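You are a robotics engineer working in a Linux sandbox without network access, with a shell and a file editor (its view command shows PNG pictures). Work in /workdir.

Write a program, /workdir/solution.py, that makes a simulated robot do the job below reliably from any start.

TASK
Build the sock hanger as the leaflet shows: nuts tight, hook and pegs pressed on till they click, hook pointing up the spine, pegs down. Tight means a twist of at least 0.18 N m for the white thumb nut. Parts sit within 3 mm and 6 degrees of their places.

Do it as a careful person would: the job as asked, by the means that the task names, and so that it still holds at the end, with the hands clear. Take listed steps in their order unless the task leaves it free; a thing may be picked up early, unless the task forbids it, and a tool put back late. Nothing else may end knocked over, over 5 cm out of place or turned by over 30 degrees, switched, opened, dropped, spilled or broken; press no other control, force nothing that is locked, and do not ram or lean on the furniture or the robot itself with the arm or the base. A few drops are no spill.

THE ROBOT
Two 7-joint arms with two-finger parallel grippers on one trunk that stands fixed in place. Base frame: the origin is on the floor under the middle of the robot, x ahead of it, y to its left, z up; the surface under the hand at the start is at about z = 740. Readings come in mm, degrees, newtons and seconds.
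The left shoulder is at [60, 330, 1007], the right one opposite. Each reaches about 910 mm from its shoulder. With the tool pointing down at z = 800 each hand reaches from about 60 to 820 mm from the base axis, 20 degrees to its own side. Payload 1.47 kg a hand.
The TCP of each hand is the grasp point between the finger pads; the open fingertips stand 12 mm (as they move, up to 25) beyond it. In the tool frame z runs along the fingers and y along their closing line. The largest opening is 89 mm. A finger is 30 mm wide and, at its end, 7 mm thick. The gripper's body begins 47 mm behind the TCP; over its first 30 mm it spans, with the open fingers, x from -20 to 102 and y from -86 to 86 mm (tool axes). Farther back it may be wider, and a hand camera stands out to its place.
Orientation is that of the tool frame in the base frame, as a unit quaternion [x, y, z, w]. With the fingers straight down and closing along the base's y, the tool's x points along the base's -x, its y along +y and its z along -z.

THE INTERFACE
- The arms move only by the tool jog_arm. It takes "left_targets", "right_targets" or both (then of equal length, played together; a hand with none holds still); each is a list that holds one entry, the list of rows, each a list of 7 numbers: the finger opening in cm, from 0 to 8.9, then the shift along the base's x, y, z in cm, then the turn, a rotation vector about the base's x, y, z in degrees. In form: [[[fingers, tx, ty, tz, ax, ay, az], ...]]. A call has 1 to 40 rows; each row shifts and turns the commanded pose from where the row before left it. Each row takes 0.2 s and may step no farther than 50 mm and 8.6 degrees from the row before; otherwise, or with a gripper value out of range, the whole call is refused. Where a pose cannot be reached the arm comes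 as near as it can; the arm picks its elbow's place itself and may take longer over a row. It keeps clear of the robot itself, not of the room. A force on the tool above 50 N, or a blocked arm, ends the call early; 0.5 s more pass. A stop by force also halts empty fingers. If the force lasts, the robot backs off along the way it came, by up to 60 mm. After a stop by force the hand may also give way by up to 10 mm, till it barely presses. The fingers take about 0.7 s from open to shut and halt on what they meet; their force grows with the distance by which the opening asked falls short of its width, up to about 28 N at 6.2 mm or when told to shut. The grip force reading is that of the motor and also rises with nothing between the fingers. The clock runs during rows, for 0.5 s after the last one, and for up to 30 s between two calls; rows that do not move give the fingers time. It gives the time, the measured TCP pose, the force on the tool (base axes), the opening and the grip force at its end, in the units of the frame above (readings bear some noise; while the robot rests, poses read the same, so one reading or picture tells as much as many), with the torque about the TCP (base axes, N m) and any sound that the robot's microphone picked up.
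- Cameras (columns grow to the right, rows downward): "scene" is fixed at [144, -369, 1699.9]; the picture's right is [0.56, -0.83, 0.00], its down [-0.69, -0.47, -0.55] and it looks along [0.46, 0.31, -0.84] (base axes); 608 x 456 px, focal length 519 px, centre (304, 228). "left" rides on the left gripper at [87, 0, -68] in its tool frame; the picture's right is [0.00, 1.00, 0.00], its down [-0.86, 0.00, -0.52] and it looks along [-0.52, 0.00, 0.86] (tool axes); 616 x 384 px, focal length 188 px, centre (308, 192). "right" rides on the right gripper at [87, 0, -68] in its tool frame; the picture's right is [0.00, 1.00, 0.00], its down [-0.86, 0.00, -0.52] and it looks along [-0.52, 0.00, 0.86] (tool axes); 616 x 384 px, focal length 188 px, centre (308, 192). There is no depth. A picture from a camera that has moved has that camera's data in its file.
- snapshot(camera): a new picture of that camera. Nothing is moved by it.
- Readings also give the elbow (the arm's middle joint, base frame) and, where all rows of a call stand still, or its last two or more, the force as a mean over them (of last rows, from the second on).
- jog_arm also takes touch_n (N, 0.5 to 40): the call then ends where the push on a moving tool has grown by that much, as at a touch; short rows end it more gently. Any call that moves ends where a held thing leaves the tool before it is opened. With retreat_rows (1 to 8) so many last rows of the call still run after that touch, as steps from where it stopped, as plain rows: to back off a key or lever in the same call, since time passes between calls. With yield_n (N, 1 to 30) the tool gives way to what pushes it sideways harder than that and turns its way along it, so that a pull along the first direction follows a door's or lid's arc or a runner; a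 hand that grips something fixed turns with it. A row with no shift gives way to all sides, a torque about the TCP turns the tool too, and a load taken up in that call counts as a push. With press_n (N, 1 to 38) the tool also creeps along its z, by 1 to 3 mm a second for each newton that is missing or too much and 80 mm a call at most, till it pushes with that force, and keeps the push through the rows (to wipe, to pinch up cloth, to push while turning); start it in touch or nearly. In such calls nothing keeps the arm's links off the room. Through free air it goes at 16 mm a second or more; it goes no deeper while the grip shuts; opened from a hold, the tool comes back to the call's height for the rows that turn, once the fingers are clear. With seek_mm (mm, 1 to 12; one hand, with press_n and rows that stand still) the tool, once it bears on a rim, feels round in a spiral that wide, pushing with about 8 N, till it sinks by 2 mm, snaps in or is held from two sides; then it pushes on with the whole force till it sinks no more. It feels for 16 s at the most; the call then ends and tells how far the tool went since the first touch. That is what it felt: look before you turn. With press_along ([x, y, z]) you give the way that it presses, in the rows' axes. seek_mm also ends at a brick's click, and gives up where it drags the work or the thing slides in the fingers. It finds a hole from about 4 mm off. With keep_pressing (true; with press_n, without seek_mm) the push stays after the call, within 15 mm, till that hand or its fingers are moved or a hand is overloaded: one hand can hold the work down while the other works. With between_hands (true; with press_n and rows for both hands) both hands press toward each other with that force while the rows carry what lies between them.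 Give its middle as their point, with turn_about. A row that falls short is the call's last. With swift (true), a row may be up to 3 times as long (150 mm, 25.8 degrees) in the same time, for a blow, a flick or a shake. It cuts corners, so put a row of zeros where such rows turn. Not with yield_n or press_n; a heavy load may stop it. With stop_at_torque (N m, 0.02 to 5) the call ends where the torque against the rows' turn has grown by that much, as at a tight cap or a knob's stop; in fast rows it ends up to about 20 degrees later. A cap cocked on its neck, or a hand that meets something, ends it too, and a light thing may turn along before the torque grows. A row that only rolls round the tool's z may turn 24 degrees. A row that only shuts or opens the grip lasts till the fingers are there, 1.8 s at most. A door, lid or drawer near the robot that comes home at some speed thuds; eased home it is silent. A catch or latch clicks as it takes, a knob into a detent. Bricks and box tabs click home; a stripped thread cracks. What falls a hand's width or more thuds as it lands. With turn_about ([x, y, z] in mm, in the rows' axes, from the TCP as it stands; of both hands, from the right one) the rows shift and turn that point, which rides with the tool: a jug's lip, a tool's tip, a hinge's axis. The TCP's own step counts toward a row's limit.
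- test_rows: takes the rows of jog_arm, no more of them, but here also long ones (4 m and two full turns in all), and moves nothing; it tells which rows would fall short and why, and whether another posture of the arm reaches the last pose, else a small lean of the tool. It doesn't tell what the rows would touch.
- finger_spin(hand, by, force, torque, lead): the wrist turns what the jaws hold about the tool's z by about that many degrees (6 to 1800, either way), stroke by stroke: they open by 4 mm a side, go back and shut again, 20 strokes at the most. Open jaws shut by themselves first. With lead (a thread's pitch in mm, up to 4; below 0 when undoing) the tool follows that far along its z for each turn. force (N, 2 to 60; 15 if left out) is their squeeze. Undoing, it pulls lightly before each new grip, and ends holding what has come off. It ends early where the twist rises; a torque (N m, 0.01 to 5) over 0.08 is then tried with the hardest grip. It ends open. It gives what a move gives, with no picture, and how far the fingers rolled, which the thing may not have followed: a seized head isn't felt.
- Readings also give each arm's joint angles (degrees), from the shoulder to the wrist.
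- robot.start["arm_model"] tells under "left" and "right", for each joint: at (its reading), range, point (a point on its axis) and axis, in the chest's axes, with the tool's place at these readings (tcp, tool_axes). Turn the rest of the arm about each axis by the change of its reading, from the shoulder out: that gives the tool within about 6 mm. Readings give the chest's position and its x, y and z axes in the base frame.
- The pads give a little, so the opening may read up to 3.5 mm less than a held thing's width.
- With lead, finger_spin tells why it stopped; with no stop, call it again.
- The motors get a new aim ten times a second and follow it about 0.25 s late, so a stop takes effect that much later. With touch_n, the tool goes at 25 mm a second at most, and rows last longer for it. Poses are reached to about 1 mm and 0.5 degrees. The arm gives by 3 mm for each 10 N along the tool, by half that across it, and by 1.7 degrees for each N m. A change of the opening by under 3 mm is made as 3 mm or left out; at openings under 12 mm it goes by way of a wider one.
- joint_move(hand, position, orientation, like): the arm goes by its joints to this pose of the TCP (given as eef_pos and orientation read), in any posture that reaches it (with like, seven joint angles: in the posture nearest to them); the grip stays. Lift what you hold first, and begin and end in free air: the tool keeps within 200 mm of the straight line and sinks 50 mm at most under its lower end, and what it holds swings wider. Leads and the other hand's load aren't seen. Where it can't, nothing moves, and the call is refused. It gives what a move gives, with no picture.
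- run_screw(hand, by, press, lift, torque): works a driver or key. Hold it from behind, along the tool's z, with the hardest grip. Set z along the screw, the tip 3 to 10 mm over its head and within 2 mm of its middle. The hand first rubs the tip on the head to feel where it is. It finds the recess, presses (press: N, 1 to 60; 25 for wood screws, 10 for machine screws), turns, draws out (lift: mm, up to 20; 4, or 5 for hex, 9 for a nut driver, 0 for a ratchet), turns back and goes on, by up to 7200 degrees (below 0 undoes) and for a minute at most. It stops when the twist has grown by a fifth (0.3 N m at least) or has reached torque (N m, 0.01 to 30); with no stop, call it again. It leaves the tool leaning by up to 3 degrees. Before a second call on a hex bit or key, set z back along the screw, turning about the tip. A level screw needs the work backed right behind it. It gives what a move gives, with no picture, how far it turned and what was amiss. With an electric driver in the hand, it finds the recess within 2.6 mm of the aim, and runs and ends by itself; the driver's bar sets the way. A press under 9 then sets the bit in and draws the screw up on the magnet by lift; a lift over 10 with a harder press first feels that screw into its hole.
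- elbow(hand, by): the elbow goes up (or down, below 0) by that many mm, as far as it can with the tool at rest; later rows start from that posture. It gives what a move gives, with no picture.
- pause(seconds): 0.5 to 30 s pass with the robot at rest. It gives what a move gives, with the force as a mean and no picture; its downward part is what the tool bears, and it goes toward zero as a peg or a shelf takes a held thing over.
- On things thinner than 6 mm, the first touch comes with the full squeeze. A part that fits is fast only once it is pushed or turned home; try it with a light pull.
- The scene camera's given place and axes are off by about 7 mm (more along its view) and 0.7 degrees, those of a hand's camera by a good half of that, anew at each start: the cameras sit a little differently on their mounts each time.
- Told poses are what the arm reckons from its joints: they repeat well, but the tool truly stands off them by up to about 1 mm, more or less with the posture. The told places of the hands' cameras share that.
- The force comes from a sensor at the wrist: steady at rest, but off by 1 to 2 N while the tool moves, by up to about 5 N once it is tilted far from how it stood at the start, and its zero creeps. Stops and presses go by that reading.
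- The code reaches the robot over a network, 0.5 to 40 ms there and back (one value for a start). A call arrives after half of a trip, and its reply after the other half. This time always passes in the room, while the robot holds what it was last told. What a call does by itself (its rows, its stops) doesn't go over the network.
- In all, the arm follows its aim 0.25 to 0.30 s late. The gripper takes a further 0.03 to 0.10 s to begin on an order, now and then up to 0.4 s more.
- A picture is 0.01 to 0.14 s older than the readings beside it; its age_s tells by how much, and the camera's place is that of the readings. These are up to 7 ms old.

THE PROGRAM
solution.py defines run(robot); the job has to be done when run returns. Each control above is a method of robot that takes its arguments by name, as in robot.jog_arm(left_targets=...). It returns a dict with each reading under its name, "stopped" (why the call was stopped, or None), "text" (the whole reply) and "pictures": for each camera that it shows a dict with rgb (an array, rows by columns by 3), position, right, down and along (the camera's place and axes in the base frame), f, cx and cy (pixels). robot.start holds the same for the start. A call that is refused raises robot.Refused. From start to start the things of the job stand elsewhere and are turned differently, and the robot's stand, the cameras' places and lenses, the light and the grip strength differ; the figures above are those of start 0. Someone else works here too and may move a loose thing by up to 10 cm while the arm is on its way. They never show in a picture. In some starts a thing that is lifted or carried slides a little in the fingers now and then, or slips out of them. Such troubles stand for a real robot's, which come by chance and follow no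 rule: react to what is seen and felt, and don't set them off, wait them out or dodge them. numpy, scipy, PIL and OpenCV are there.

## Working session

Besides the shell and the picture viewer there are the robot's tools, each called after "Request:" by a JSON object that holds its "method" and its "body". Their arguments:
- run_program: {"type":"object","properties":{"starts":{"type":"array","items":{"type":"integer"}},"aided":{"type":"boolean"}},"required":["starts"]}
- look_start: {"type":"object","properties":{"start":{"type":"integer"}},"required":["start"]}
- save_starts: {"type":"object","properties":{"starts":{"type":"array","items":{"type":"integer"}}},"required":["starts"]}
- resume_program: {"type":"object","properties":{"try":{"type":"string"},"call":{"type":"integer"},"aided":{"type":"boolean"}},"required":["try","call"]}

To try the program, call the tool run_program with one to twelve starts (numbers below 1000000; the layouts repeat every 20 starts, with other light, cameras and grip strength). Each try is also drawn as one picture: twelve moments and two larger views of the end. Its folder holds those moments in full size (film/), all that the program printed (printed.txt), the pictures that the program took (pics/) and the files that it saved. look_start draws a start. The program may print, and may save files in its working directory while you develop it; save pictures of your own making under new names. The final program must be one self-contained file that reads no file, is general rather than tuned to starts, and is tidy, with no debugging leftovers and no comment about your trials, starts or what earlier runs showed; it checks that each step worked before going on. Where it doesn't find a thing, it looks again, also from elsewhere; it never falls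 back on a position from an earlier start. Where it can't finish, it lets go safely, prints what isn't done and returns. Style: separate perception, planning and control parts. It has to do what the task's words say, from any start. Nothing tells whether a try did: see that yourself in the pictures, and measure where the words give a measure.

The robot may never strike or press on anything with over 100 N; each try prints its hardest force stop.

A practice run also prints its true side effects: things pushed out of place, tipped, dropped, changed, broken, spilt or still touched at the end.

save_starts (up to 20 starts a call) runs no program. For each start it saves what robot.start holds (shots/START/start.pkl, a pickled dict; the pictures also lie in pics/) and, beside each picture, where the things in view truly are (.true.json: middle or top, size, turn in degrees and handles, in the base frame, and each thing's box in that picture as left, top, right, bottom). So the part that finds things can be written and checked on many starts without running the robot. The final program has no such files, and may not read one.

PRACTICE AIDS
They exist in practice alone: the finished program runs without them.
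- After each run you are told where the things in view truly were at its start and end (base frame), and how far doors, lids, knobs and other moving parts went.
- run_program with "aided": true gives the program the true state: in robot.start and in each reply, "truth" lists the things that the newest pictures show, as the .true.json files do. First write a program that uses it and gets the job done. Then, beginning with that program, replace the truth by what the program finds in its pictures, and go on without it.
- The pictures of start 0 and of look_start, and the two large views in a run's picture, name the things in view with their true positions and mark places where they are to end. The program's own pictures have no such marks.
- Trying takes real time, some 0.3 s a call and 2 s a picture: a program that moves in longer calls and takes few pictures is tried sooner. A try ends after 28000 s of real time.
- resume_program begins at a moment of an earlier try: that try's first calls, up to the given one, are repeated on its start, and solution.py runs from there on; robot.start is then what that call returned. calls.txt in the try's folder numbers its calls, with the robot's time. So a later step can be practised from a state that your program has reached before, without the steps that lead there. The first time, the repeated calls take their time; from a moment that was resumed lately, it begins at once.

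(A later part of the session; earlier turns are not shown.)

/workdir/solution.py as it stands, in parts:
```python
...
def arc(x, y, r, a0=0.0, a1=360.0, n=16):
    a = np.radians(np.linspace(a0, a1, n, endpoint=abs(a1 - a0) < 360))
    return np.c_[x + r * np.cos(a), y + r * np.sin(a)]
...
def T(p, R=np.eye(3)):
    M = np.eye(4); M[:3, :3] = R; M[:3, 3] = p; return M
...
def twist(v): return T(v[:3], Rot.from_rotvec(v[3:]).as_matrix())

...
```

View /workdir/v/b.png

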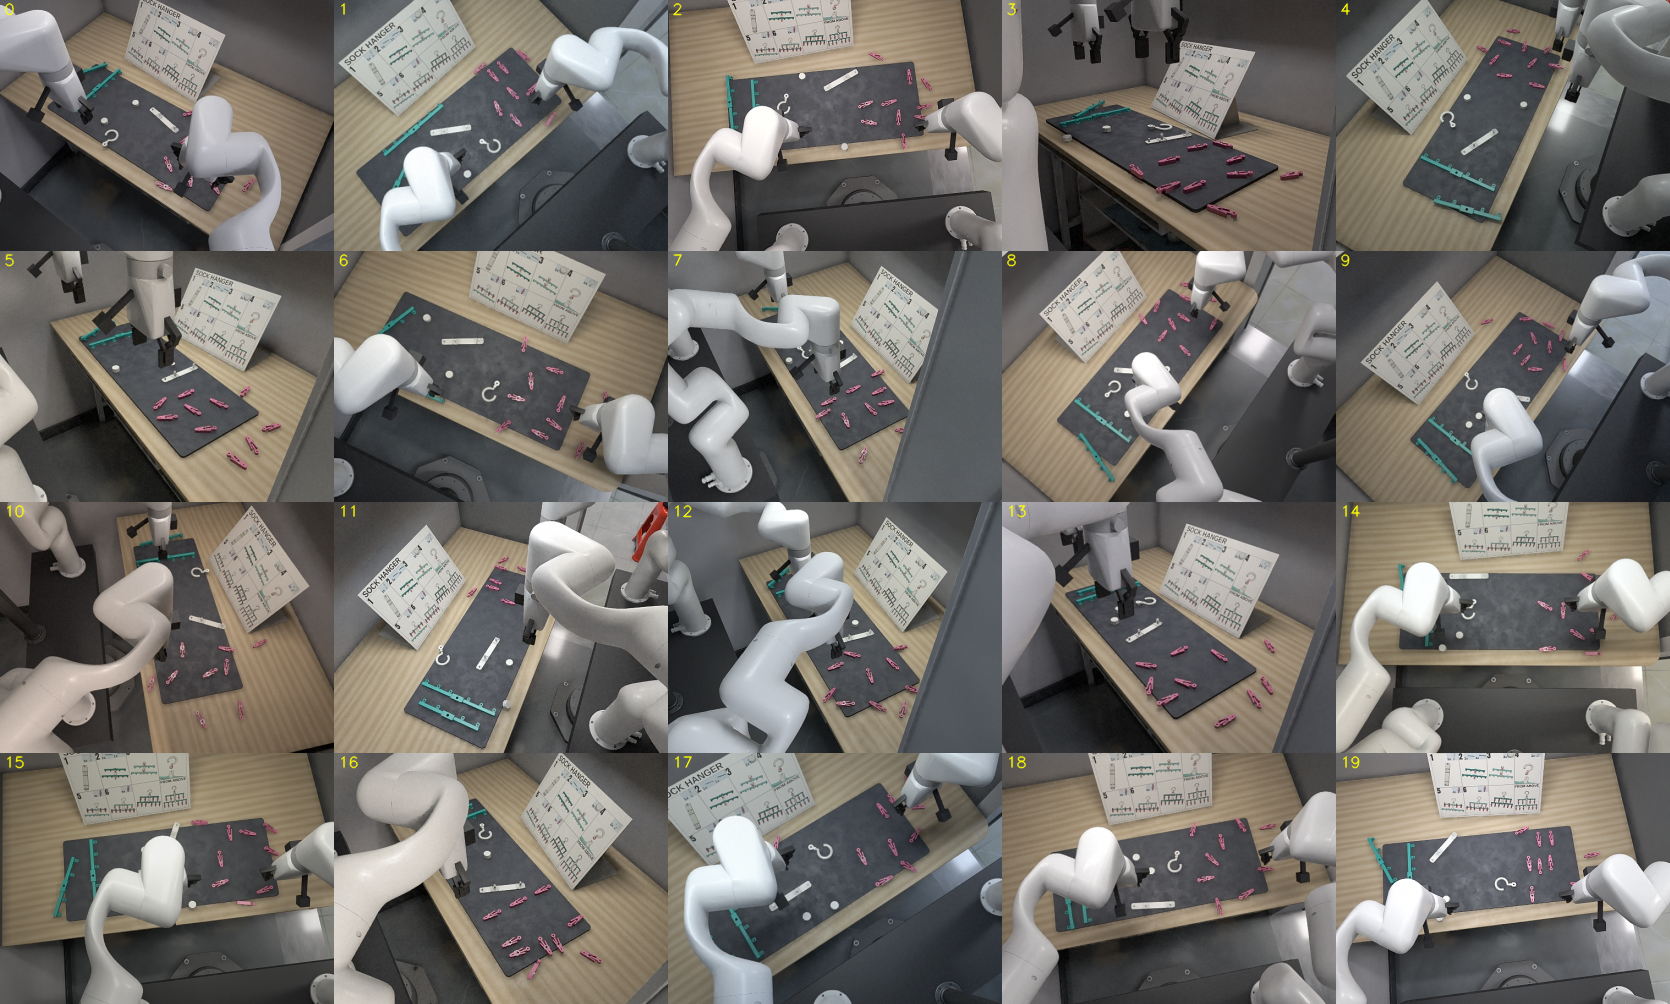

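```bash
mkdir -p /workdir/src && cd /workdir && cat > src/00_head.py <<'EOF'
"""Builds the sock hanger of the leaflet: spine, two bars, two nuts, hook, ten pegs.

Lengths are in mm, angles in degrees, poses are 4x4 matrices in the base frame.
The file runs from geometry and part models over perception, planning and control to the job itself.
"""
from collections import namedtuple
from dataclasses import dataclass
from itertools import product

import cv2
import numpy as np
from scipy.optimize import linprog
from scipy.spatial import ConvexHull, cKDTree
from scipy.spatial.transform import Rotation


# ======================================================================================================
# Geometry
# ======================================================================================================

UP = np.array([0.0, 0.0, 1.0])


def pose_of(position, rotation=np.eye(3)):
    pose = np.eye(4)
    pose[:3, :3], pose[:3, 3] = rotation, position
    return pose


def shifted(x=0.0, y=0.0, z=0.0):
    return pose_of((x, y, z))


def turned(axis, angle):
    return pose_of((0, 0, 0), Rotation.from_euler(axis, angle, degrees=True).as_matrix())


def level(x, y, z, yaw):
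    return shifted(x, y, z) @ turned('z', yaw)


def twisted(twist):
    return pose_of(twist[:3], Rotation.from_rotvec(twist[3:]).as_matrix())


def nudged(pose, step):
    """The pose shifted and turned about its own origin, both in base axes."""
    return pose_of(pose[:3, 3] + step[:3], Rotation.from_rotvec(step[3:]).as_matrix() @ pose[:3, :3])


def inverse(pose):
    return pose_of(-pose[:3, :3].T @ pose[:3, 3], pose[:3, :3].T)


def apply(pose, points):
    return np.asarray(points, float) @ pose[:3, :3].T + pose[:3, 3]


def bearing(vector):
    return float(np.degrees(np.arctan2(vector[1], vector[0])))


def direction(angle):
    return np.array([np.cos(np.radians(angle)), np.sin(np.radians(angle)), 0.0])


def wrapped(angle):
    return (angle + 180) % 360 - 180


def yaw_of(pose):
    return bearing(pose[:3, 1]) - 90


def tilt_of(pose):
    return float(np.degrees(np.arccos(np.clip(pose[2, 2], -1, 1))))


def gap(a, b):
    """The distance of two points as seen from above."""
    return float(np.hypot(a[0] - b[0], a[1] - b[1]))
EOF
cat > src/10_robot.py <<'EOF'


# ======================================================================================================
# The robot's build
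# ======================================================================================================

SIDE = {'left': 1, 'right': -1}
SHOULDER = {name: np.array([60.0, 330.0 * side, 1007.0]) for name, side in SIDE.items()}
ARM_SPAN = 649.0                # shoulder to wrist, stretched
WRIST_BEHIND, WRIST_ASIDE = 247.0, 76.0
CAMERA_AT = np.array([87.0, 0.0, -68.0])
FINGER_HALF_WIDTH, FINGER_THICKNESS = 15.0, 7.0
TABLE_Z = 740.0


def fingertip(opening):
    """How far the fingertips stand beyond the TCP; they swing on an arc."""
    return float(np.sqrt(54.7 ** 2 - (opening / 2 - 9) ** 2) - 29.4)


def gripper_boxes(opening):
    """Rows of (low corner, high corner) in the tool frame: fingers, knuckles, body, camera."""
    half, tip = opening / 2, fingertip(opening)
    boxes = []
    for y0, y1, z0, z1 in ((0, FINGER_THICKNESS, -40, 0), (0, 13, -50, -18), (0, 40, -75, -40)):
        for side in (-1, 1):
            ys = sorted((side * (half + y0), side * (half + y1)))
            boxes.append(((-FINGER_HALF_WIDTH, ys[0], tip + z0), (FINGER_HALF_WIDTH, ys[1], tip + z1)))
    boxes += [((-20, -65, -80), (20, 65, -47)), ((-45, -65, -300), (45, 65, -80)), ((20, -30, -105), (104, 30, -47))]
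    return np.array(boxes, float)


class Stance(namedtuple('Stance', 'position facing pitch')):
    """A tool pose whose closing line is level.

    The camera stands out in the direction `facing`; `pitch` swings the fingers from straight down toward it.
    """

    @property
    def pose(self):
        return shifted(*self.position) @ turned('z', self.facing) @ turned('x', 180) @ turned('y', self.pitch)

    @classmethod
    def placing(cls, tool_point, at, facing, pitch=0.0):
        """The stance in which a point of the tool frame comes to lie at `at`."""
        return cls(np.asarray(at, float) - apply(cls((0, 0, 0), facing, pitch).pose, tool_point), facing, pitch)

    @classmethod
    def near(cls, pose):
        facing = bearing(pose[:3, 1]) + 90
        return cls(pose[:3, 3].copy(), facing, bearing((-pose[2, 2], pose[:3, 2] @ direction(facing))))

    def moved(self, step):
        return self._replace(position=self.position + np.asarray(step, float))

    def raised(self, height):
        return self.moved(UP * height)


def heading(hand, position):
    return bearing(position - SHOULDER[hand])


def reach_to_spare(hand, stance):
    pose = stance.pose
    arm = SHOULDER[hand] - apply(pose, (0, 0, -WRIST_BEHIND))
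    along = arm @ pose[:3, 2]
    aside = np.linalg.norm(arm - along * pose[:3, 2]) - WRIST_ASIDE
    return ARM_SPAN - np.hypot(along, aside)


def wrist_roll(hand, stance):
    """About how far the last joint is from the middle of its range, counterclockwise from above."""
    return wrapped(stance.facing - heading(hand, stance.position))
EOF
cat > src/50_control.py <<'EOF'


# ======================================================================================================
# Control
# ======================================================================================================

class Hand:
    """One arm. Rows are steps from the commanded pose, which the robot doesn't tell; `aim` follows it."""

    def __init__(self, robot, name):
        self.robot, self.name, self.reading = robot, name, robot.start
        model = robot.start['arm_model'][name]
        self.roll_sign = -np.sign(np.dot(model['axis'][6], np.array(model['tool_axes'])[2]))
        self.aim = self.pose
        self.opening = min(self.width, 89.0)
        self.mount = np.zeros(6)
        self.heard = []

    def read(self, quantity):
        return self.reading[f'{self.name}_{quantity}']

    @property
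    def pose(self):
        return pose_of(self.read('eef_pos'), Rotation.from_quat(self.read('orientation')).as_matrix())

    @property
    def stance(self):
        return Stance.near(self.aim)

    @property
    def width(self):
        return self.read('gripper_width')

    @property
    def push(self):
        return self.read('ft_force')[2]

    @property
    def roll(self):
        return self.roll_sign * self.read('joint angles')[6]

    def call(self, control, **arguments):
        self.reading = getattr(self.robot, control)(**arguments)
        self.heard.append(str(self.reading.get('heard') or ''))
        return self.reading['stopped']

    def row(self, shift=(0, 0, 0), turn=(0, 0, 0), opening=None):
        if opening is not None:
            self.opening = opening
        return [float(value) for value in (self.opening / 10, *np.divide(shift, 10), *turn)]

    def jog(self, rows, **options):
        """Plays the rows and returns why they were stopped, or None."""
        for first in range(0, len(rows), 40):
            batch = rows[first:first + 40]
            if stopped := self.call('jog_arm', **{f'{self.name}_targets': [batch]}, **options):
                self.aim = self.pose
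                return stopped
            for row in batch:
                self.aim = nudged(self.aim, np.r_[np.multiply(row[1:4], 10), np.radians(row[4:])])
        return None

    def rows_through(self, stances, step=45.0):
        """Straight rows through the stances, rolling the way round that the last joint allows."""
        rows, pose, roll = [], self.aim, self.roll
        for goal in stances:
            start = Stance.near(pose)
            swing = heading(self.name, goal.position) - heading(self.name, start.position)
            turn = wrapped(goal.facing - start.facing)
            turn = min((turn - 360, turn, turn + 360), key=lambda angle: abs(roll + angle - swing))
            roll += turn - swing
            shift, lean = goal.position - start.position, goal.pitch - start.pitch
            count = int(np.ceil(max(np.linalg.norm(shift) / step, np.hypot(turn, lean) / 8, 1)))
            for share in np.arange(1, count + 1) / count:
                ahead = Stance(start.position + share * shift, start.facing + share * turn,
                               start.pitch + share * lean).pose
                spin = Rotation.from_matrix(ahead[:3, :3] @ pose[:3, :3].T).as_rotvec(degrees=True)
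                rows.append(self.row(ahead[:3, 3] - pose[:3, 3], spin))
                pose = ahead
        return rows

    def miss(self):
        error = inverse(self.aim) @ self.pose
        return np.linalg.norm(error[:3, 3]), np.degrees(Rotation.from_matrix(error[:3, :3]).magnitude())

    def move(self, *stances, opening=None, within=3.0):
        """Goes through free air and tells whether the last stance was reached."""
        if opening is not None:
            self.opening = opening
        if self.jog(self.rows_through(stances) + [self.row()]):
            return False
        for _ in range(2):
            off, askew = self.miss()
            if off <= within and askew <= 1.5:
                return True
            self.aim = self.pose
            if self.jog(self.rows_through(stances[-1:]) + [self.row()]):
                return False
        off, askew = self.miss()
        return off <= 4 and askew <= 2
EOF
cat > exp.py <<'EOF'
import pickle
def run(robot):
    H={n:Hand(robot,n) for n in SIDE}; log=[]; T={}
    def snap(h,tag):
        r=robot.snapshot(camera=h.name); d=dict(r['pictures'][h.name]); d.update(tag=tag,hand=h.name,tool=h.pose,opening=h.width,truth=r.get('truth'),elbow=h.read('elbow'),joints=h.read('joint angles'))
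        log.append(d)
        for t in r.get('truth') or []: T[(t['name'],tuple(np.round(np.array(t.get('centre',(0,0,0)))/8)))]=t
    def go(h,st,tag='',**kw):
        ok=h.move(st,**kw)
        print(tag,h.name,ok,np.round(st.position),round(st.facing),'miss',np.round(h.miss(),1),'roll',round(h.roll),round(wrist_roll(h.name,st)),'elbow',h.read('elbow'),'spare',round(reach_to_spare(h.name,st)),'t',h.reading['t'],h.reading['stopped'] or '')
    park=lambda h: Stance(np.array([330.,330*SIDE[h.name],1000]),0,0)
    for h in H.values():
        go(h,park(h),'park',opening=0); h.call('elbow',hand=h.name,by=100); print('  elbow',h.read('elbow'),h.read('joint angles'),h.reading['t'])
    for h in H.values():
        s=SIDE[h.name]
        for x,y in ((420,380),(420,120),(650,120),(650,380)):
            go(h,Stance.placing(CAMERA_AT,(x,s*y,1090),0,25),'survey'); snap(h,'survey')
        go(h,park(h))
    for t in T.values():
        if 'board' in t['name'] or 'leaflet' in t['name']: print(t)
    parts=[t for t in T.values() if any(k in t['name'] for k in('peg','bar','nut','hook','spine'))]
    B=[t for t in T.values() if 'board' in t['name']]
    bx=B[0]['centre'][0] if B else 540
    for h in H.values():
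        s=SIDE[h.name]
        c=np.array(min([t for t in parts if 'nut' not in t['name']],key=lambda t:gap(t['centre'],(bx-40,170*s)))['centre'],float); c[2]=750
        hd=heading(h.name,c)
        for f,back,z in ((-95,15,150),(0,15,150),(0,90,160),(95,15,150)):
            st=Stance.placing(CAMERA_AT,c+direction(hd+f)*back+UP*z,hd+f,0)
            go(h,st,'calib'); snap(h,'calib')
        odd=[t for t in parts if (t['centre'][1]>60)==(s>0) and (t.get('tilt',0)>1 or ('peg' not in t['name']))]
        for t in sorted(odd,key=lambda t:t['centre'][1]*s):
            c=np.array(t['centre'],float); c[2]=750; hd=heading(h.name,c)
            for pitch,back,z in ((0,15,150),(15,0,165),(30,-30,185),(40,-60,195)):
                st=Stance.placing(CAMERA_AT,c+direction(hd)*back+UP*z,hd,pitch)
                if reach_to_spare(h.name,st)>15 and apply(st.pose,CAMERA_AT)[0]<bx+190: break
            go(h,st,'close'); snap(h,'close'); log[-1]['target']=t
        go(h,park(h))
    pickle.dump(log,open('log.pkl','wb'))
EOF
cat src/00_head.py src/10_robot.py src/50_control.py exp.py > solution.py
python3 - <<'EOF'
import pickle,numpy as np
exec(open('/workdir/solution.py').read())
st=pickle.load(open('/workdir/shots/0/start.pkl','rb'))
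class R: start=st
for n in SIDE:
    h=Hand(R,n); print(st['arm_model'][n]['axis'][6],st['arm_model'][n]['tool_axes'],h.roll_sign,h.roll,h.stance,wrist_roll(n,h.stance),np.abs(h.stance.pose-h.pose).max())
    print(np.sum(h.rows_through([Stance(np.array([330.,330*SIDE[n],1000]),0,0)]),0))
s=Stance(np.zeros(3),20,25); print(s.pose.round(2),Stance.near(s.pose))
EOF
```

```text
[-0.0004, 0.0004, 1.0] [[-1.0, -0.0002, -0.0004], [-0.0002, 1.0, -0.0004], [0.0004, -0.0004, -1.0]] 1.0 -141.8 Stance(position=array([ 382.3,   85.7, 1089. ]), facing=180.0, pitch=0.0) -142.83825653787687 1.2246467991473532e-16
[ 2.04010000e+02 -5.23000000e+00  2.44300000e+01 -8.90000000e+00
  7.00579662e-15  4.79209617e-16  1.80000000e+02]
[0.0008, 0.0008, -1.0] [[-1.0, 0.0011, -0.0008], [0.0011, 1.0, 0.0008], [0.0008, 0.0008, -1.0]] -1.0 141.5 Stance(position=array([ 446.3, -271.4, 1012.1]), facing=179.88540847917102, pitch=0.0) 171.25965514187226 1.2246467991473532e-16
[ 2.04010000e+02 -1.16300000e+01 -5.86000000e+00 -1.21000000e+00
  7.00483869e-15 -4.92915192e-16 -1.79885408e+02]
[[ 0.85  0.34  0.4   0.  ]
 [ 0.31 -0.94  0.14  0.  ]
 [ 0.42  0.   -0.91  0.  ]
 [ 0.    0.    0.    1.  ]] Stance(position=array([0., 0., 0.]), facing=19.999999999999986, pitch=25.0)
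```

Request:
{"method": "run_program", "body": {"starts": [1,6,11,13], "aided": true}}

```text
start 1: the program ran to its end; ended at 77 s after 56 calls; force stops 0; side effects: none; picture: runs/014_start1/film.png
truly, at the start (base frame, mm): white hanger spine middle [608.0, 177.0, 763.0], turned -32.0 degrees; short teal bar middle [569.0, 458.0, 757.0], turned -63.0 degrees; long teal bar middle [706.0, 282.0, 757.0], turned 92.0 degrees; white thumb nut middle [519.0, 298.0, 759.0], turned 25.0 degrees; pink hanger peg middle [732.0, -73.0, 746.0], turned -177.0 degrees; pink hanger peg middle [669.0, -89.0, 756.0], turned -90.0 degrees; pink hanger peg middle [669.0, -141.0, 756.0], turned -90.0 degrees; pink hanger peg middle [655.0, -241.0, 752.0], turned 107.0 degrees; white thumb nut middle [437.0, 235.0, 759.0], turned -102.0 degrees; pink hanger peg middle [554.0, -16.0, 756.0], turned 73.0 degrees; pink hanger peg middle [563.0, -100.0, 756.0], turned 93.0 degrees; pink hanger peg middle [525.0, -169.0, 756.0], turned 8.0 degrees; pink hanger peg middle [499.0, -286.0, 746.0], turned 123.0 degrees; pink hanger peg middle [473.0, -37.0, 756.0], turned -90.0 degrees; pink hanger peg middle [390.0, -145.0, 748.0], turned -74.0 degrees; white hanger hook middle [466.0, 100.0, 758.0], turned 119.0 degrees
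truly, at the end (base frame, mm): white hanger spine middle [608.0, 177.0, 763.0], turned -32.0 degrees; short teal bar middle [569.0, 458.0, 757.0], turned -63.0 degrees; long teal bar middle [706.0, 282.0, 757.0], turned 92.0 degrees; white thumb nut middle [519.0, 298.0, 759.0], turned 25.0 degrees; pink hanger peg middle [732.0, -73.0, 746.0], turned -177.0 degrees; pink hanger peg middle [669.0, -89.0, 756.0], turned -90.0 degrees; pink hanger peg middle [669.0, -141.0, 756.0], turned -90.0 degrees; pink hanger peg middle [655.0, -241.0, 752.0], turned 107.0 degrees; white thumb nut middle [437.0, 235.0, 759.0], turned -102.0 degrees; pink hanger peg middle [554.0, -16.0, 756.0], turned 73.0 degrees; pink hanger peg middle [563.0, -100.0, 756.0], turned 93.0 degrees; pink hanger peg middle [525.0, -169.0, 756.0], turned 8.0 degrees; pink hanger peg middle [499.0, -286.0, 746.0], turned 123.0 degrees; pink hanger peg middle [473.0, -37.0, 756.0], turned -90.0 degrees; pink hanger peg middle [390.0, -145.0, 748.0], turned -74.0 degrees; white hanger hook middle [466.0, 100.0, 758.0], turned 119.0 degrees
.3] roll 8 9 elbow [-150.0, -323.8, 1218.1] spare 422 t 24.4 
survey right True [ 370. -120.  992.] 0 miss [1.3 0.2] roll -32 -34 elbow [-96.1, -321.9, 1260.1] spare 361 t 26.4 
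survey right True [ 600. -120.  992.] 0 miss [1.7 0.2] roll -38 -21 elbow [140.1, -314.0, 1293.1] spare 198 t 28.4 
survey right True [ 600. -380.  992.] 0 miss [1.6 0.2] roll 10 5 elbow [99.0, -329.9, 1302.1] spare 240 t 30.6 
 right True [ 330. -330. 1000.] 0 miss [2.3 0.2] roll 12 0 elbow [-93.0, -260.0, 1252.9] spare 340 t 32.8 
calib left True [507. 159. 832.] -125 miss [1.5 0.1] roll -103 -104 elbow [170.0, 291.9, 1280.9] spare 240 t 36.8 
calib left True [403. 135. 832.] -30 miss [1.6 0.3] roll 0 0 elbow [102.0, 306.1, 1301.0] spare 322 t 40.0 
calib left True [469.  99. 842.] -30 miss [1.3 0.3] roll 1 0 elbow [153.0, 280.9, 1285.9] spare 247 t 41.2 
calib left True [436.  34. 832.] 65 miss [1.4 0.4] roll 103 104 elbow [150.1, 255.9, 1280.9] spare 240 t 44.4 
close left True [403. 135. 832.] -30 miss [1.6 0.2] roll 0 0 elbow [101.9, 306.0, 1301.2] spare 322 t 47.6 
close left True [539. 196. 832.] -16 miss [1.9 0.2] roll -2 0 elbow [183.1, 284.0, 1274.0] spare 222 t 49.4 
close left True [367. 253. 832.] -14 miss [1.2 0.4] roll 4 0 elbow [36.0, 349.2, 1303.1] spare 398 t 51.2 
close left True [634. 287. 832.] -4 miss [2.1 0.4] roll -5 0 elbow [246.9, 293.1, 1235.9] spare 144 t 53.2 
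close left True [447. 303. 832.] -4 miss [1.1 0.2] roll 1 0 elbow [102.1, 330.0, 1302.0] spare 329 t 55.0 
close left True [499. 440. 832.] 14 miss [1.7 0.3] roll -4 0 elbow [159.0, 336.9, 1288.0] spare 265 t 56.8 
 left True [ 330.  330. 1000.] 0 miss [1.4 0.3] roll 8 0 elbow [-93.3, 380.8, 1257.1] spare 340 t 58.8 
calib right True [507. -99. 832.] -76 miss [2.2 0.3] roll -121 -103 elbow [217.0, -340.9, 1259.0] spare 215 t 61.7 
calib right True [ 457. -193.  832.] 19 miss [2.1 0.3] roll -24 0 elbow [161.9, -415.0, 1272.9] spare 297 t 64.9 
calib right True [ 528. -168.  842.] 19 miss [2.6 0.3] roll -26 0 elbow [220.9, -409.8, 1244.0] spare 222 t 66.2 
calib right True [ 554. -235.  832.] 114 miss [2.1 0.3] roll 67 103 elbow [231.8, -486.7, 1191.7] spare 215 t 69.5 
close right True [ 327. -180.  832.] 29 miss [2.7 0.5] roll -30 0 elbow [95.0, -470.9, 1267.2] spare 408 t 72.5 
close right True [ 584. -252.  832.] 9 miss [2.1 0.3] roll -25 0 elbow [232.0, -427.0, 1230.0] spare 190 t 74.5 
 right True [ 330. -330. 1000.] 0 miss [2.6 0.2] roll -32 0 elbow [-52.0, -520.0, 1207.0] spare 340 t 76.8

start 6: the program ran to its end; ended at 75 s after 54 calls; force stops 0; side effects: none; picture: runs/014_start6/film.png
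truly, at the start (base frame, mm): white hanger spine middle [678.0, 151.0, 763.0], turned 26.0 degrees; short teal bar middle [613.0, 419.0, 757.0], turned -24.0 degrees; long teal bar middle [436.0, 252.0, 755.0], turned 94.0 degrees; white thumb nut middle [543.0, 136.0, 759.0], turned 130.0 degrees; pink hanger peg middle [766.0, -63.0, 756.0], turned 104.0 degrees; pink hanger peg middle [720.0, -204.0, 756.0], turned -173.0 degrees; pink hanger peg middle [701.0, -417.0, 746.0], turned -65.0 degrees; pink hanger peg middle [496.0, -394.0, 746.0], turned -94.0 degrees; white thumb nut middle [702.0, 312.0, 759.0], turned -107.0 degrees; pink hanger peg middle [568.0, -119.0, 756.0], turned 9.0 degrees; pink hanger peg middle [486.0, -246.0, 756.0], turned 177.0 degrees; pink hanger peg middle [539.0, -277.0, 756.0], turned -13.0 degrees; pink hanger peg middle [616.0, -273.0, 756.0], turned 89.0 degrees; pink hanger peg middle [458.0, -119.0, 755.0], turned -116.0 degrees; pink hanger peg middle [647.0, -142.0, 756.0], turned -63.0 degrees; white hanger hook middle [553.0, -28.0, 758.0], turned 79.0 degrees
truly, at the end (base frame, mm): white hanger spine middle [678.0, 151.0, 763.0], turned 26.0 degrees; short teal bar middle [613.0, 419.0, 757.0], turned -24.0 degrees; long teal bar middle [436.0, 252.0, 755.0], turned 94.0 degrees; white thumb nut middle [543.0, 136.0, 759.0], turned 130.0 degrees; pink hanger peg middle [766.0, -63.0, 756.0], turned 104.0 degrees; pink hanger peg middle [720.0, -204.0, 756.0], turned -173.0 degrees; pink hanger peg middle [701.0, -417.0, 746.0], turned -65.0 degrees; pink hanger peg middle [496.0, -394.0, 746.0], turned -94.0 degrees; white thumb nut middle [702.0, 312.0, 759.0], turned -107.0 degrees; pink hanger peg middle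 [568.0, -119.0, 756.0], turned 9.0 degrees; pink hanger peg middle [486.0, -246.0, 756.0], turned 177.0 degrees; pink hanger peg middle [539.0, -277.0, 756.0], turned -13.0 degrees; pink hanger peg middle [616.0, -273.0, 756.0], turned 89.0 degrees; pink hanger peg middle [458.0, -119.0, 755.0], turned -116.0 degrees; pink hanger peg middle [647.0, -142.0, 756.0], turned -63.0 degrees; white hanger hook middle [553.0, -28.0, 758.0], turned 79.0 degrees
 0.4] roll -13 0 elbow [-91.0, 251.9, 1250.9] spare 340 t 23.2 
survey right True [ 370. -380.  992.] 0 miss [0.7 0.2] roll -10 9 elbow [-152.0, -409.9, 1199.9] spare 422 t 24.7 
survey right True [ 370. -120.  992.] 0 miss [0.9 0.2] roll -48 -34 elbow [-53.2, -380.0, 1278.1] spare 361 t 26.9 
survey right True [ 600. -120.  992.] 0 miss [0.7 0.3] roll -35 -21 elbow [133.8, -299.9, 1293.9] spare 198 t 28.9 
survey right True [ 600. -380.  992.] 0 miss [0.6 0.2] roll 8 5 elbow [99.0, -336.1, 1302.2] spare 240 t 31.0 
 right True [ 330. -330. 1000.] 0 miss [0.6 0.3] roll -3 0 elbow [-97.0, -350.9, 1259.0] spare 340 t 33.2 
calib left True [457. 321. 832.] -107 miss [1.4 0.2] roll -105 -105 elbow [110.0, 328.0, 1299.9] spare 320 t 37.5 
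calib left True [366. 267. 832.] -12 miss [1.4 0.3] roll -8 0 elbow [21.1, 303.9, 1300.9] spare 402 t 40.7 
calib left True [439. 251. 842.] -12 miss [1.4 0.3] roll -2 0 elbow [92.2, 314.9, 1302.9] spare 327 t 41.9 
calib left True [428. 180. 832.] 83 miss [1.1 0.2] roll 105 105 elbow [105.0, 310.0, 1300.9] spare 320 t 45.1 
close left True [476. 163. 832.] -22 miss [1.3 0.5] roll 6 0 elbow [155.8, 318.9, 1288.9] spare 270 t 48.7 
close left True [609. 171. 832.] -16 miss [1.  0.2] roll 12 0 elbow [254.1, 333.2, 1232.9] spare 148 t 50.1 
close left True [366. 267. 832.] -12 miss [0.8 0.3] roll -11 0 elbow [17.0, 292.0, 1298.8] spare 402 t 52.2 
close left True [630. 314. 832.] -2 miss [1.3 0.3] roll 10 0 elbow [245.9, 373.0, 1235.2] spare 150 t 54.2 
close left True [542. 408. 832.] 9 miss [0.5 0.3] roll 6 0 elbow [177.0, 375.9, 1276.9] spare 231 t 55.8 
 left True [ 330.  330. 1000.] 0 miss [0.5 0.5] roll -13 0 elbow [-88.1, 246.3, 1250.9] spare 340 t 58.0 
calib right True [430. -53. 832.] -67 miss [0.4 0.1] roll -110 -104 elbow [159.1, -290.0, 1284.9] spare 256 t 60.6 
calib right True [ 394. -153.  832.] 28 miss [0.4 0.3] roll 3 0 elbow [83.0, -305.1, 1302.9] spare 338 t 63.8 
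calib right True [ 461. -118.  842.] 28 miss [0.5 0.3] roll -4 0 elbow [150.0, -304.9, 1289.9] spare 263 t 65.0 
calib right True [ 497. -179.  832.] 123 miss [0.8 0.3] roll 97 104 elbow [168.0, -326.8, 1283.8] spare 256 t 68.2 
close right True [492. -66. 832.] 31 miss [0.7 0.1] roll -7 0 elbow [193.1, -285.9, 1270.0] spare 213 t 71.4 
close right True [ 394. -153.  832.] 28 miss [1.2 0.2] roll 2 0 elbow [83.0, -306.9, 1303.1] spare 338 t 72.8 
 right True [ 330. -330. 1000.] 0 miss [1.6 0.3] roll 5 0 elbow [-98.0, -301.1, 1257.9] spare 340 t 74.8

start 11: the program ran to its end; ended at 73 s after 56 calls; force stops 0; side effects: none; picture: runs/014_start11/film.png
truly, at the start (base frame, mm): white hanger spine middle [542.0, 230.0, 763.0], turned -5.0 degrees; short teal bar middle [565.0, 497.0, 757.0], turned 0.0 degrees; long teal bar middle [565.0, 432.0, 757.0], turned 0.0 degrees; white thumb nut middle [401.0, 389.0, 753.0], turned 89.0 degrees; pink hanger peg middle [750.0, -34.0, 746.0], turned -12.0 degrees; pink hanger peg middle [669.0, -89.0, 756.0], turned -90.0 degrees; pink hanger peg middle [702.0, -297.0, 746.0], turned 151.0 degrees; pink hanger peg middle [689.0, -227.0, 756.0], turned 89.0 degrees; white thumb nut middle [450.0, 241.0, 759.0], turned -123.0 degrees; pink hanger peg middle [571.0, -37.0, 756.0], turned -90.0 degrees; pink hanger peg middle [587.0, -271.0, 746.0], turned -101.0 degrees; pink hanger peg middle [395.0, -121.0, 750.0], turned -90.0 degrees; pink hanger peg middle [673.0, -130.0, 756.0], turned 82.0 degrees; pink hanger peg middle [444.0, -14.0, 756.0], turned 134.0 degrees; pink hanger peg middle [476.0, -122.0, 756.0], turned 11.0 degrees; white hanger hook middle [701.0, 311.0, 758.0], turned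 37.0 degrees
truly, at the end (base frame, mm): white hanger spine middle [542.0, 230.0, 763.0], turned -5.0 degrees; short teal bar middle [565.0, 497.0, 757.0], turned 0.0 degrees; long teal bar middle [565.0, 432.0, 757.0], turned 0.0 degrees; white thumb nut middle [401.0, 389.0, 753.0], turned 89.0 degrees; pink hanger peg middle [750.0, -34.0, 746.0], turned -12.0 degrees; pink hanger peg middle [669.0, -89.0, 756.0], turned -90.0 degrees; pink hanger peg middle [702.0, -297.0, 746.0], turned 151.0 degrees; pink hanger peg middle [689.0, -227.0, 756.0], turned 89.0 degrees; white thumb nut middle [450.0, 241.0, 759.0], turned -123.0 degrees; pink hanger peg middle [571.0, -37.0, 756.0], turned -90.0 degrees; pink hanger peg middle [587.0, -271.0, 746.0], turned -101.0 degrees; pink hanger peg middle [395.0, -121.0, 750.0], turned -90.0 degrees; pink hanger peg middle [673.0, -130.0, 756.0], turned 82.0 degrees; pink hanger peg middle [444.0, -14.0, 756.0], turned 134.0 degrees; pink hanger peg middle [476.0, -122.0, 756.0], turned 11.0 degrees; white hanger hook middle [701.0, 311.0, 758.0], turned 37.0 degrees
.3 0.3] roll -8 0 elbow [-97.0, 280.9, 1255.1] spare 340 t 22.1 
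survey right True [ 370. -380.  992.] 0 miss [1.8 0.2] roll 13 9 elbow [-147.0, -297.0, 1219.1] spare 422 t 23.7 
survey right True [ 370. -120.  992.] 0 miss [2.3 0.2] roll -26 -34 elbow [-109.9, -296.9, 1248.9] spare 361 t 25.8 
survey right True [ 600. -120.  992.] 0 miss [1.4 0.1] roll -42 -21 elbow [145.0, -326.0, 1292.1] spare 198 t 27.7 
survey right True [ 600. -380.  992.] 0 miss [1.4 0.1] roll 12 5 elbow [98.9, -324.9, 1301.9] spare 240 t 29.6 
 right True [ 330. -330. 1000.] 0 miss [1.8 0.1] roll 19 0 elbow [-82.1, -211.9, 1240.0] spare 340 t 31.8 
calib left True [563. 299. 832.] -107 miss [2.1 0.3] roll -101 -103 elbow [195.2, 332.0, 1272.1] spare 215 t 35.3 
calib left True [472. 245. 832.] -12 miss [2.2 0.3] roll 0 0 elbow [125.9, 317.1, 1297.1] spare 297 t 38.4 
calib left True [545. 229. 842.] -12 miss [2.2 0.2] roll 1 0 elbow [179.9, 308.1, 1278.0] spare 222 t 39.6 
calib left True [534. 158. 832.] 83 miss [2.1 0.2] roll 101 103 elbow [183.0, 277.1, 1273.0] spare 215 t 42.7 
close left True [472. 245. 832.] -12 miss [2.1 0.2] roll 0 0 elbow [125.8, 316.1, 1297.1] spare 297 t 45.9 
close left True [380. 257. 832.] -13 miss [2.3 0.3] roll 0 0 elbow [41.0, 335.2, 1304.0] spare 387 t 47.2 
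close left True [629. 313. 832.] -2 miss [2.6 0.3] roll -2 0 elbow [242.0, 316.0, 1241.9] spare 150 t 49.2 
close left True [330. 377. 832.] 10 miss [2.2 0.3] roll 5 0 elbow [-23.0, 337.0, 1293.0] spare 438 t 51.5 
close left True [494. 418. 832.] 11 miss [2.3 0.4] roll -2 0 elbow [148.0, 340.0, 1290.9] spare 275 t 53.0 
close left True [497. 474. 832.] 18 miss [0.5 0.1] roll -3 0 elbow [160.9, 350.0, 1286.0] spare 258 t 55.1 
 left True [ 330.  330. 1000.] 0 miss [0.7 0.3] roll 4 0 elbow [-98.0, 351.0, 1257.9] spare 340 t 57.2 
calib right True [450. -55. 832.] -68 miss [0.8 0.3] roll -70 -104 elbow [60.0, -125.0, 1223.0] spare 242 t 60.8 
calib right True [ 412. -154.  832.] 27 miss [0.6 0.4] roll 15 0 elbow [73.0, -255.8, 1294.9] spare 324 t 63.9 
calib right True [ 479. -121.  842.] 27 miss [0.6 0.5] roll 21 0 elbow [110.1, -198.0, 1269.0] spare 248 t 65.1 
calib right True [ 514. -183.  832.] 122 miss [1.6 0.6] roll 118 104 elbow [148.9, -232.0, 1274.0] spare 242 t 68.2 
close right True [ 334. -159.  832.] 32 miss [1.5 0.3] roll -14 0 elbow [72.0, -395.1, 1297.0] spare 392 t 71.4 
 right True [ 330. -330. 1000.] 0 miss [1.9 0.5] roll -26 0 elbow [-69.0, -487.1, 1224.1] spare 340 t 73.3

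start 13: the program ran to its end; ended at 72 s after 52 calls; force stops 0; side effects: none; picture: runs/014_start13/film.png
truly, at the start (base frame, mm): white hanger spine middle [591.0, -23.0, 763.0], turned 100.0 degrees; short teal bar middle [621.0, 356.0, 757.0], turned -1.0 degrees; long teal bar middle [620.0, 291.0, 757.0], turned -1.0 degrees; white thumb nut middle [582.0, 144.0, 759.0], turned 106.0 degrees; pink hanger peg middle [887.0, -321.0, 746.0], turned 154.0 degrees; pink hanger peg middle [550.0, -298.0, 756.0], turned -150.0 degrees; pink hanger peg middle [672.0, -443.0, 746.0], turned 161.0 degrees; pink hanger peg middle [740.0, -430.0, 746.0], turned -25.0 degrees; white thumb nut middle [533.0, 86.0, 759.0], turned -137.0 degrees; pink hanger peg middle [621.0, -179.0, 756.0], turned -91.0 degrees; pink hanger peg middle [558.0, -450.0, 746.0], turned 84.0 degrees; pink hanger peg middle [708.0, -267.0, 756.0], turned -177.0 degrees; pink hanger peg middle [476.0, -317.0, 756.0], turned 86.0 degrees; pink hanger peg middle [501.0, -172.0, 756.0], turned -138.0 degrees; pink hanger peg middle [465.0, -249.0, 756.0], turned 139.0 degrees; white hanger hook middle [699.0, 139.0, 758.0], turned -97.0 degrees
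truly, at the end (base frame, mm): white hanger spine middle [591.0, -23.0, 763.0], turned 100.0 degrees; short teal bar middle [621.0, 356.0, 757.0], turned -1.0 degrees; long teal bar middle [620.0, 291.0, 757.0], turned -1.0 degrees; white thumb nut middle [582.0, 144.0, 759.0], turned 106.0 degrees; pink hanger peg middle [887.0, -321.0, 746.0], turned 154.0 degrees; pink hanger peg middle [550.0, -298.0, 756.0], turned -150.0 degrees; pink hanger peg middle [672.0, -443.0, 746.0], turned 161.0 degrees; pink hanger peg middle [740.0, -430.0, 746.0], turned -25.0 degrees; white thumb nut middle [533.0, 86.0, 759.0], turned -137.0 degrees; pink hanger peg middle [621.0, -179.0, 756.0], turned -91.0 degrees; pink hanger peg middle [558.0, -450.0, 746.0], turned 84.0 degrees; pink hanger peg middle [708.0, -267.0, 756.0], turned -177.0 degrees; pink hanger peg middle [476.0, -317.0, 756.0], turned 86.0 degrees; pink hanger peg middle [501.0, -172.0, 756.0], turned -138.0 degrees; pink hanger peg middle [465.0, -249.0, 756.0], turned 139.0 degrees; white hanger hook middle [699.0, 139.0, 758.0], turned -97.0 degrees
s [1.3 0.2] roll -10 -5 elbow [99.9, 330.2, 1302.0] spare 240 t 20.5 
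 left True [ 330.  330. 1000.] 0 miss [0.7 0.4] roll -12 0 elbow [-89.9, 255.8, 1252.9] spare 340 t 22.7 
survey right True [ 370. -380.  992.] 0 miss [1.4 0.1] roll 7 9 elbow [-150.9, -329.1, 1217.1] spare 422 t 24.2 
survey right True [ 370. -120.  992.] 0 miss [1.6 0.1] roll -32 -34 elbow [-96.1, -326.2, 1261.1] spare 361 t 26.4 
survey right True [ 600. -120.  992.] 0 miss [2.1 0.1] roll -38 -21 elbow [138.1, -313.0, 1294.1] spare 198 t 28.4 
survey right True [ 600. -380.  992.] 0 miss [1.4 0.1] roll 11 5 elbow [99.0, -329.9, 1302.1] spare 240 t 30.5 
 right True [ 330. -330. 1000.] 0 miss [2.  0.2] roll 12 0 elbow [-92.9, -258.1, 1252.1] spare 340 t 32.7 
calib left True [631. 362. 832.] -99 miss [1.4 0.3] roll -95 -102 elbow [243.0, 374.1, 1237.0] spare 148 t 36.0 
calib left True [548. 296. 832.] -4 miss [0.8 0.4] roll 2 0 elbow [184.0, 326.9, 1277.0] spare 229 t 39.2 
calib left True [623. 291. 842.] -4 miss [1.2 0.4] roll 2 0 elbow [235.9, 326.0, 1247.0] spare 154 t 40.4 
calib left True [621. 219. 832.] 91 miss [1.6 0.1] roll 98 102 elbow [238.2, 275.0, 1239.0] spare 148 t 43.6 
close left True [469. 119. 832.] -27 miss [1.7 0.3] roll 2 0 elbow [154.1, 291.9, 1286.9] spare 258 t 47.4 
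close left True [630. 160. 832.] -17 miss [1.4 0.3] roll 3 0 elbow [256.0, 283.0, 1226.1] spare 125 t 49.2 
close left True [514. 168. 832.] -20 miss [1.4 0.3] roll 2 0 elbow [174.9, 298.2, 1280.0] spare 237 t 50.7 
close left True [548. 296. 832.] -4 miss [1.8 0.3] roll 0 0 elbow [184.1, 322.1, 1276.9] spare 229 t 52.2 
close left True [549. 353. 832.] 3 miss [2.3 0.2] roll 0 0 elbow [184.0, 333.1, 1276.8] spare 229 t 53.4 
 left True [ 330.  330. 1000.] 0 miss [1.6 0.2] roll 1 0 elbow [-96.1, 334.0, 1261.1] spare 340 t 55.6 
calib right True [ 483. -102.  832.] -75 miss [1.1 0.3] roll -121 -104 elbow [201.1, -345.1, 1269.0] spare 239 t 58.4 
calib right True [ 433. -196.  832.] 20 miss [1.3 0.3] roll -26 0 elbow [145.9, -427.9, 1274.8] spare 321 t 61.6 
calib right True [ 504. -171.  842.] 20 miss [1.2 0.1] roll -27 0 elbow [204.9, -416.9, 1252.1] spare 245 t 62.8 
calib right True [ 531. -237.  832.] 115 miss [0.9 0.2] roll 66 104 elbow [219.0, -501.1, 1191.9] spare 239 t 65.9 
close right True [529. -59. 832.] 30 miss [0.8 0.3] roll -28 0 elbow [275.0, -368.9, 1210.0] spare 178 t 68.9 
 right True [ 330. -330. 1000.] 0 miss [0.7 0.3] roll -38 0 elbow [-30.0, -551.0, 1185.0] spare 340 t 71.5
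```

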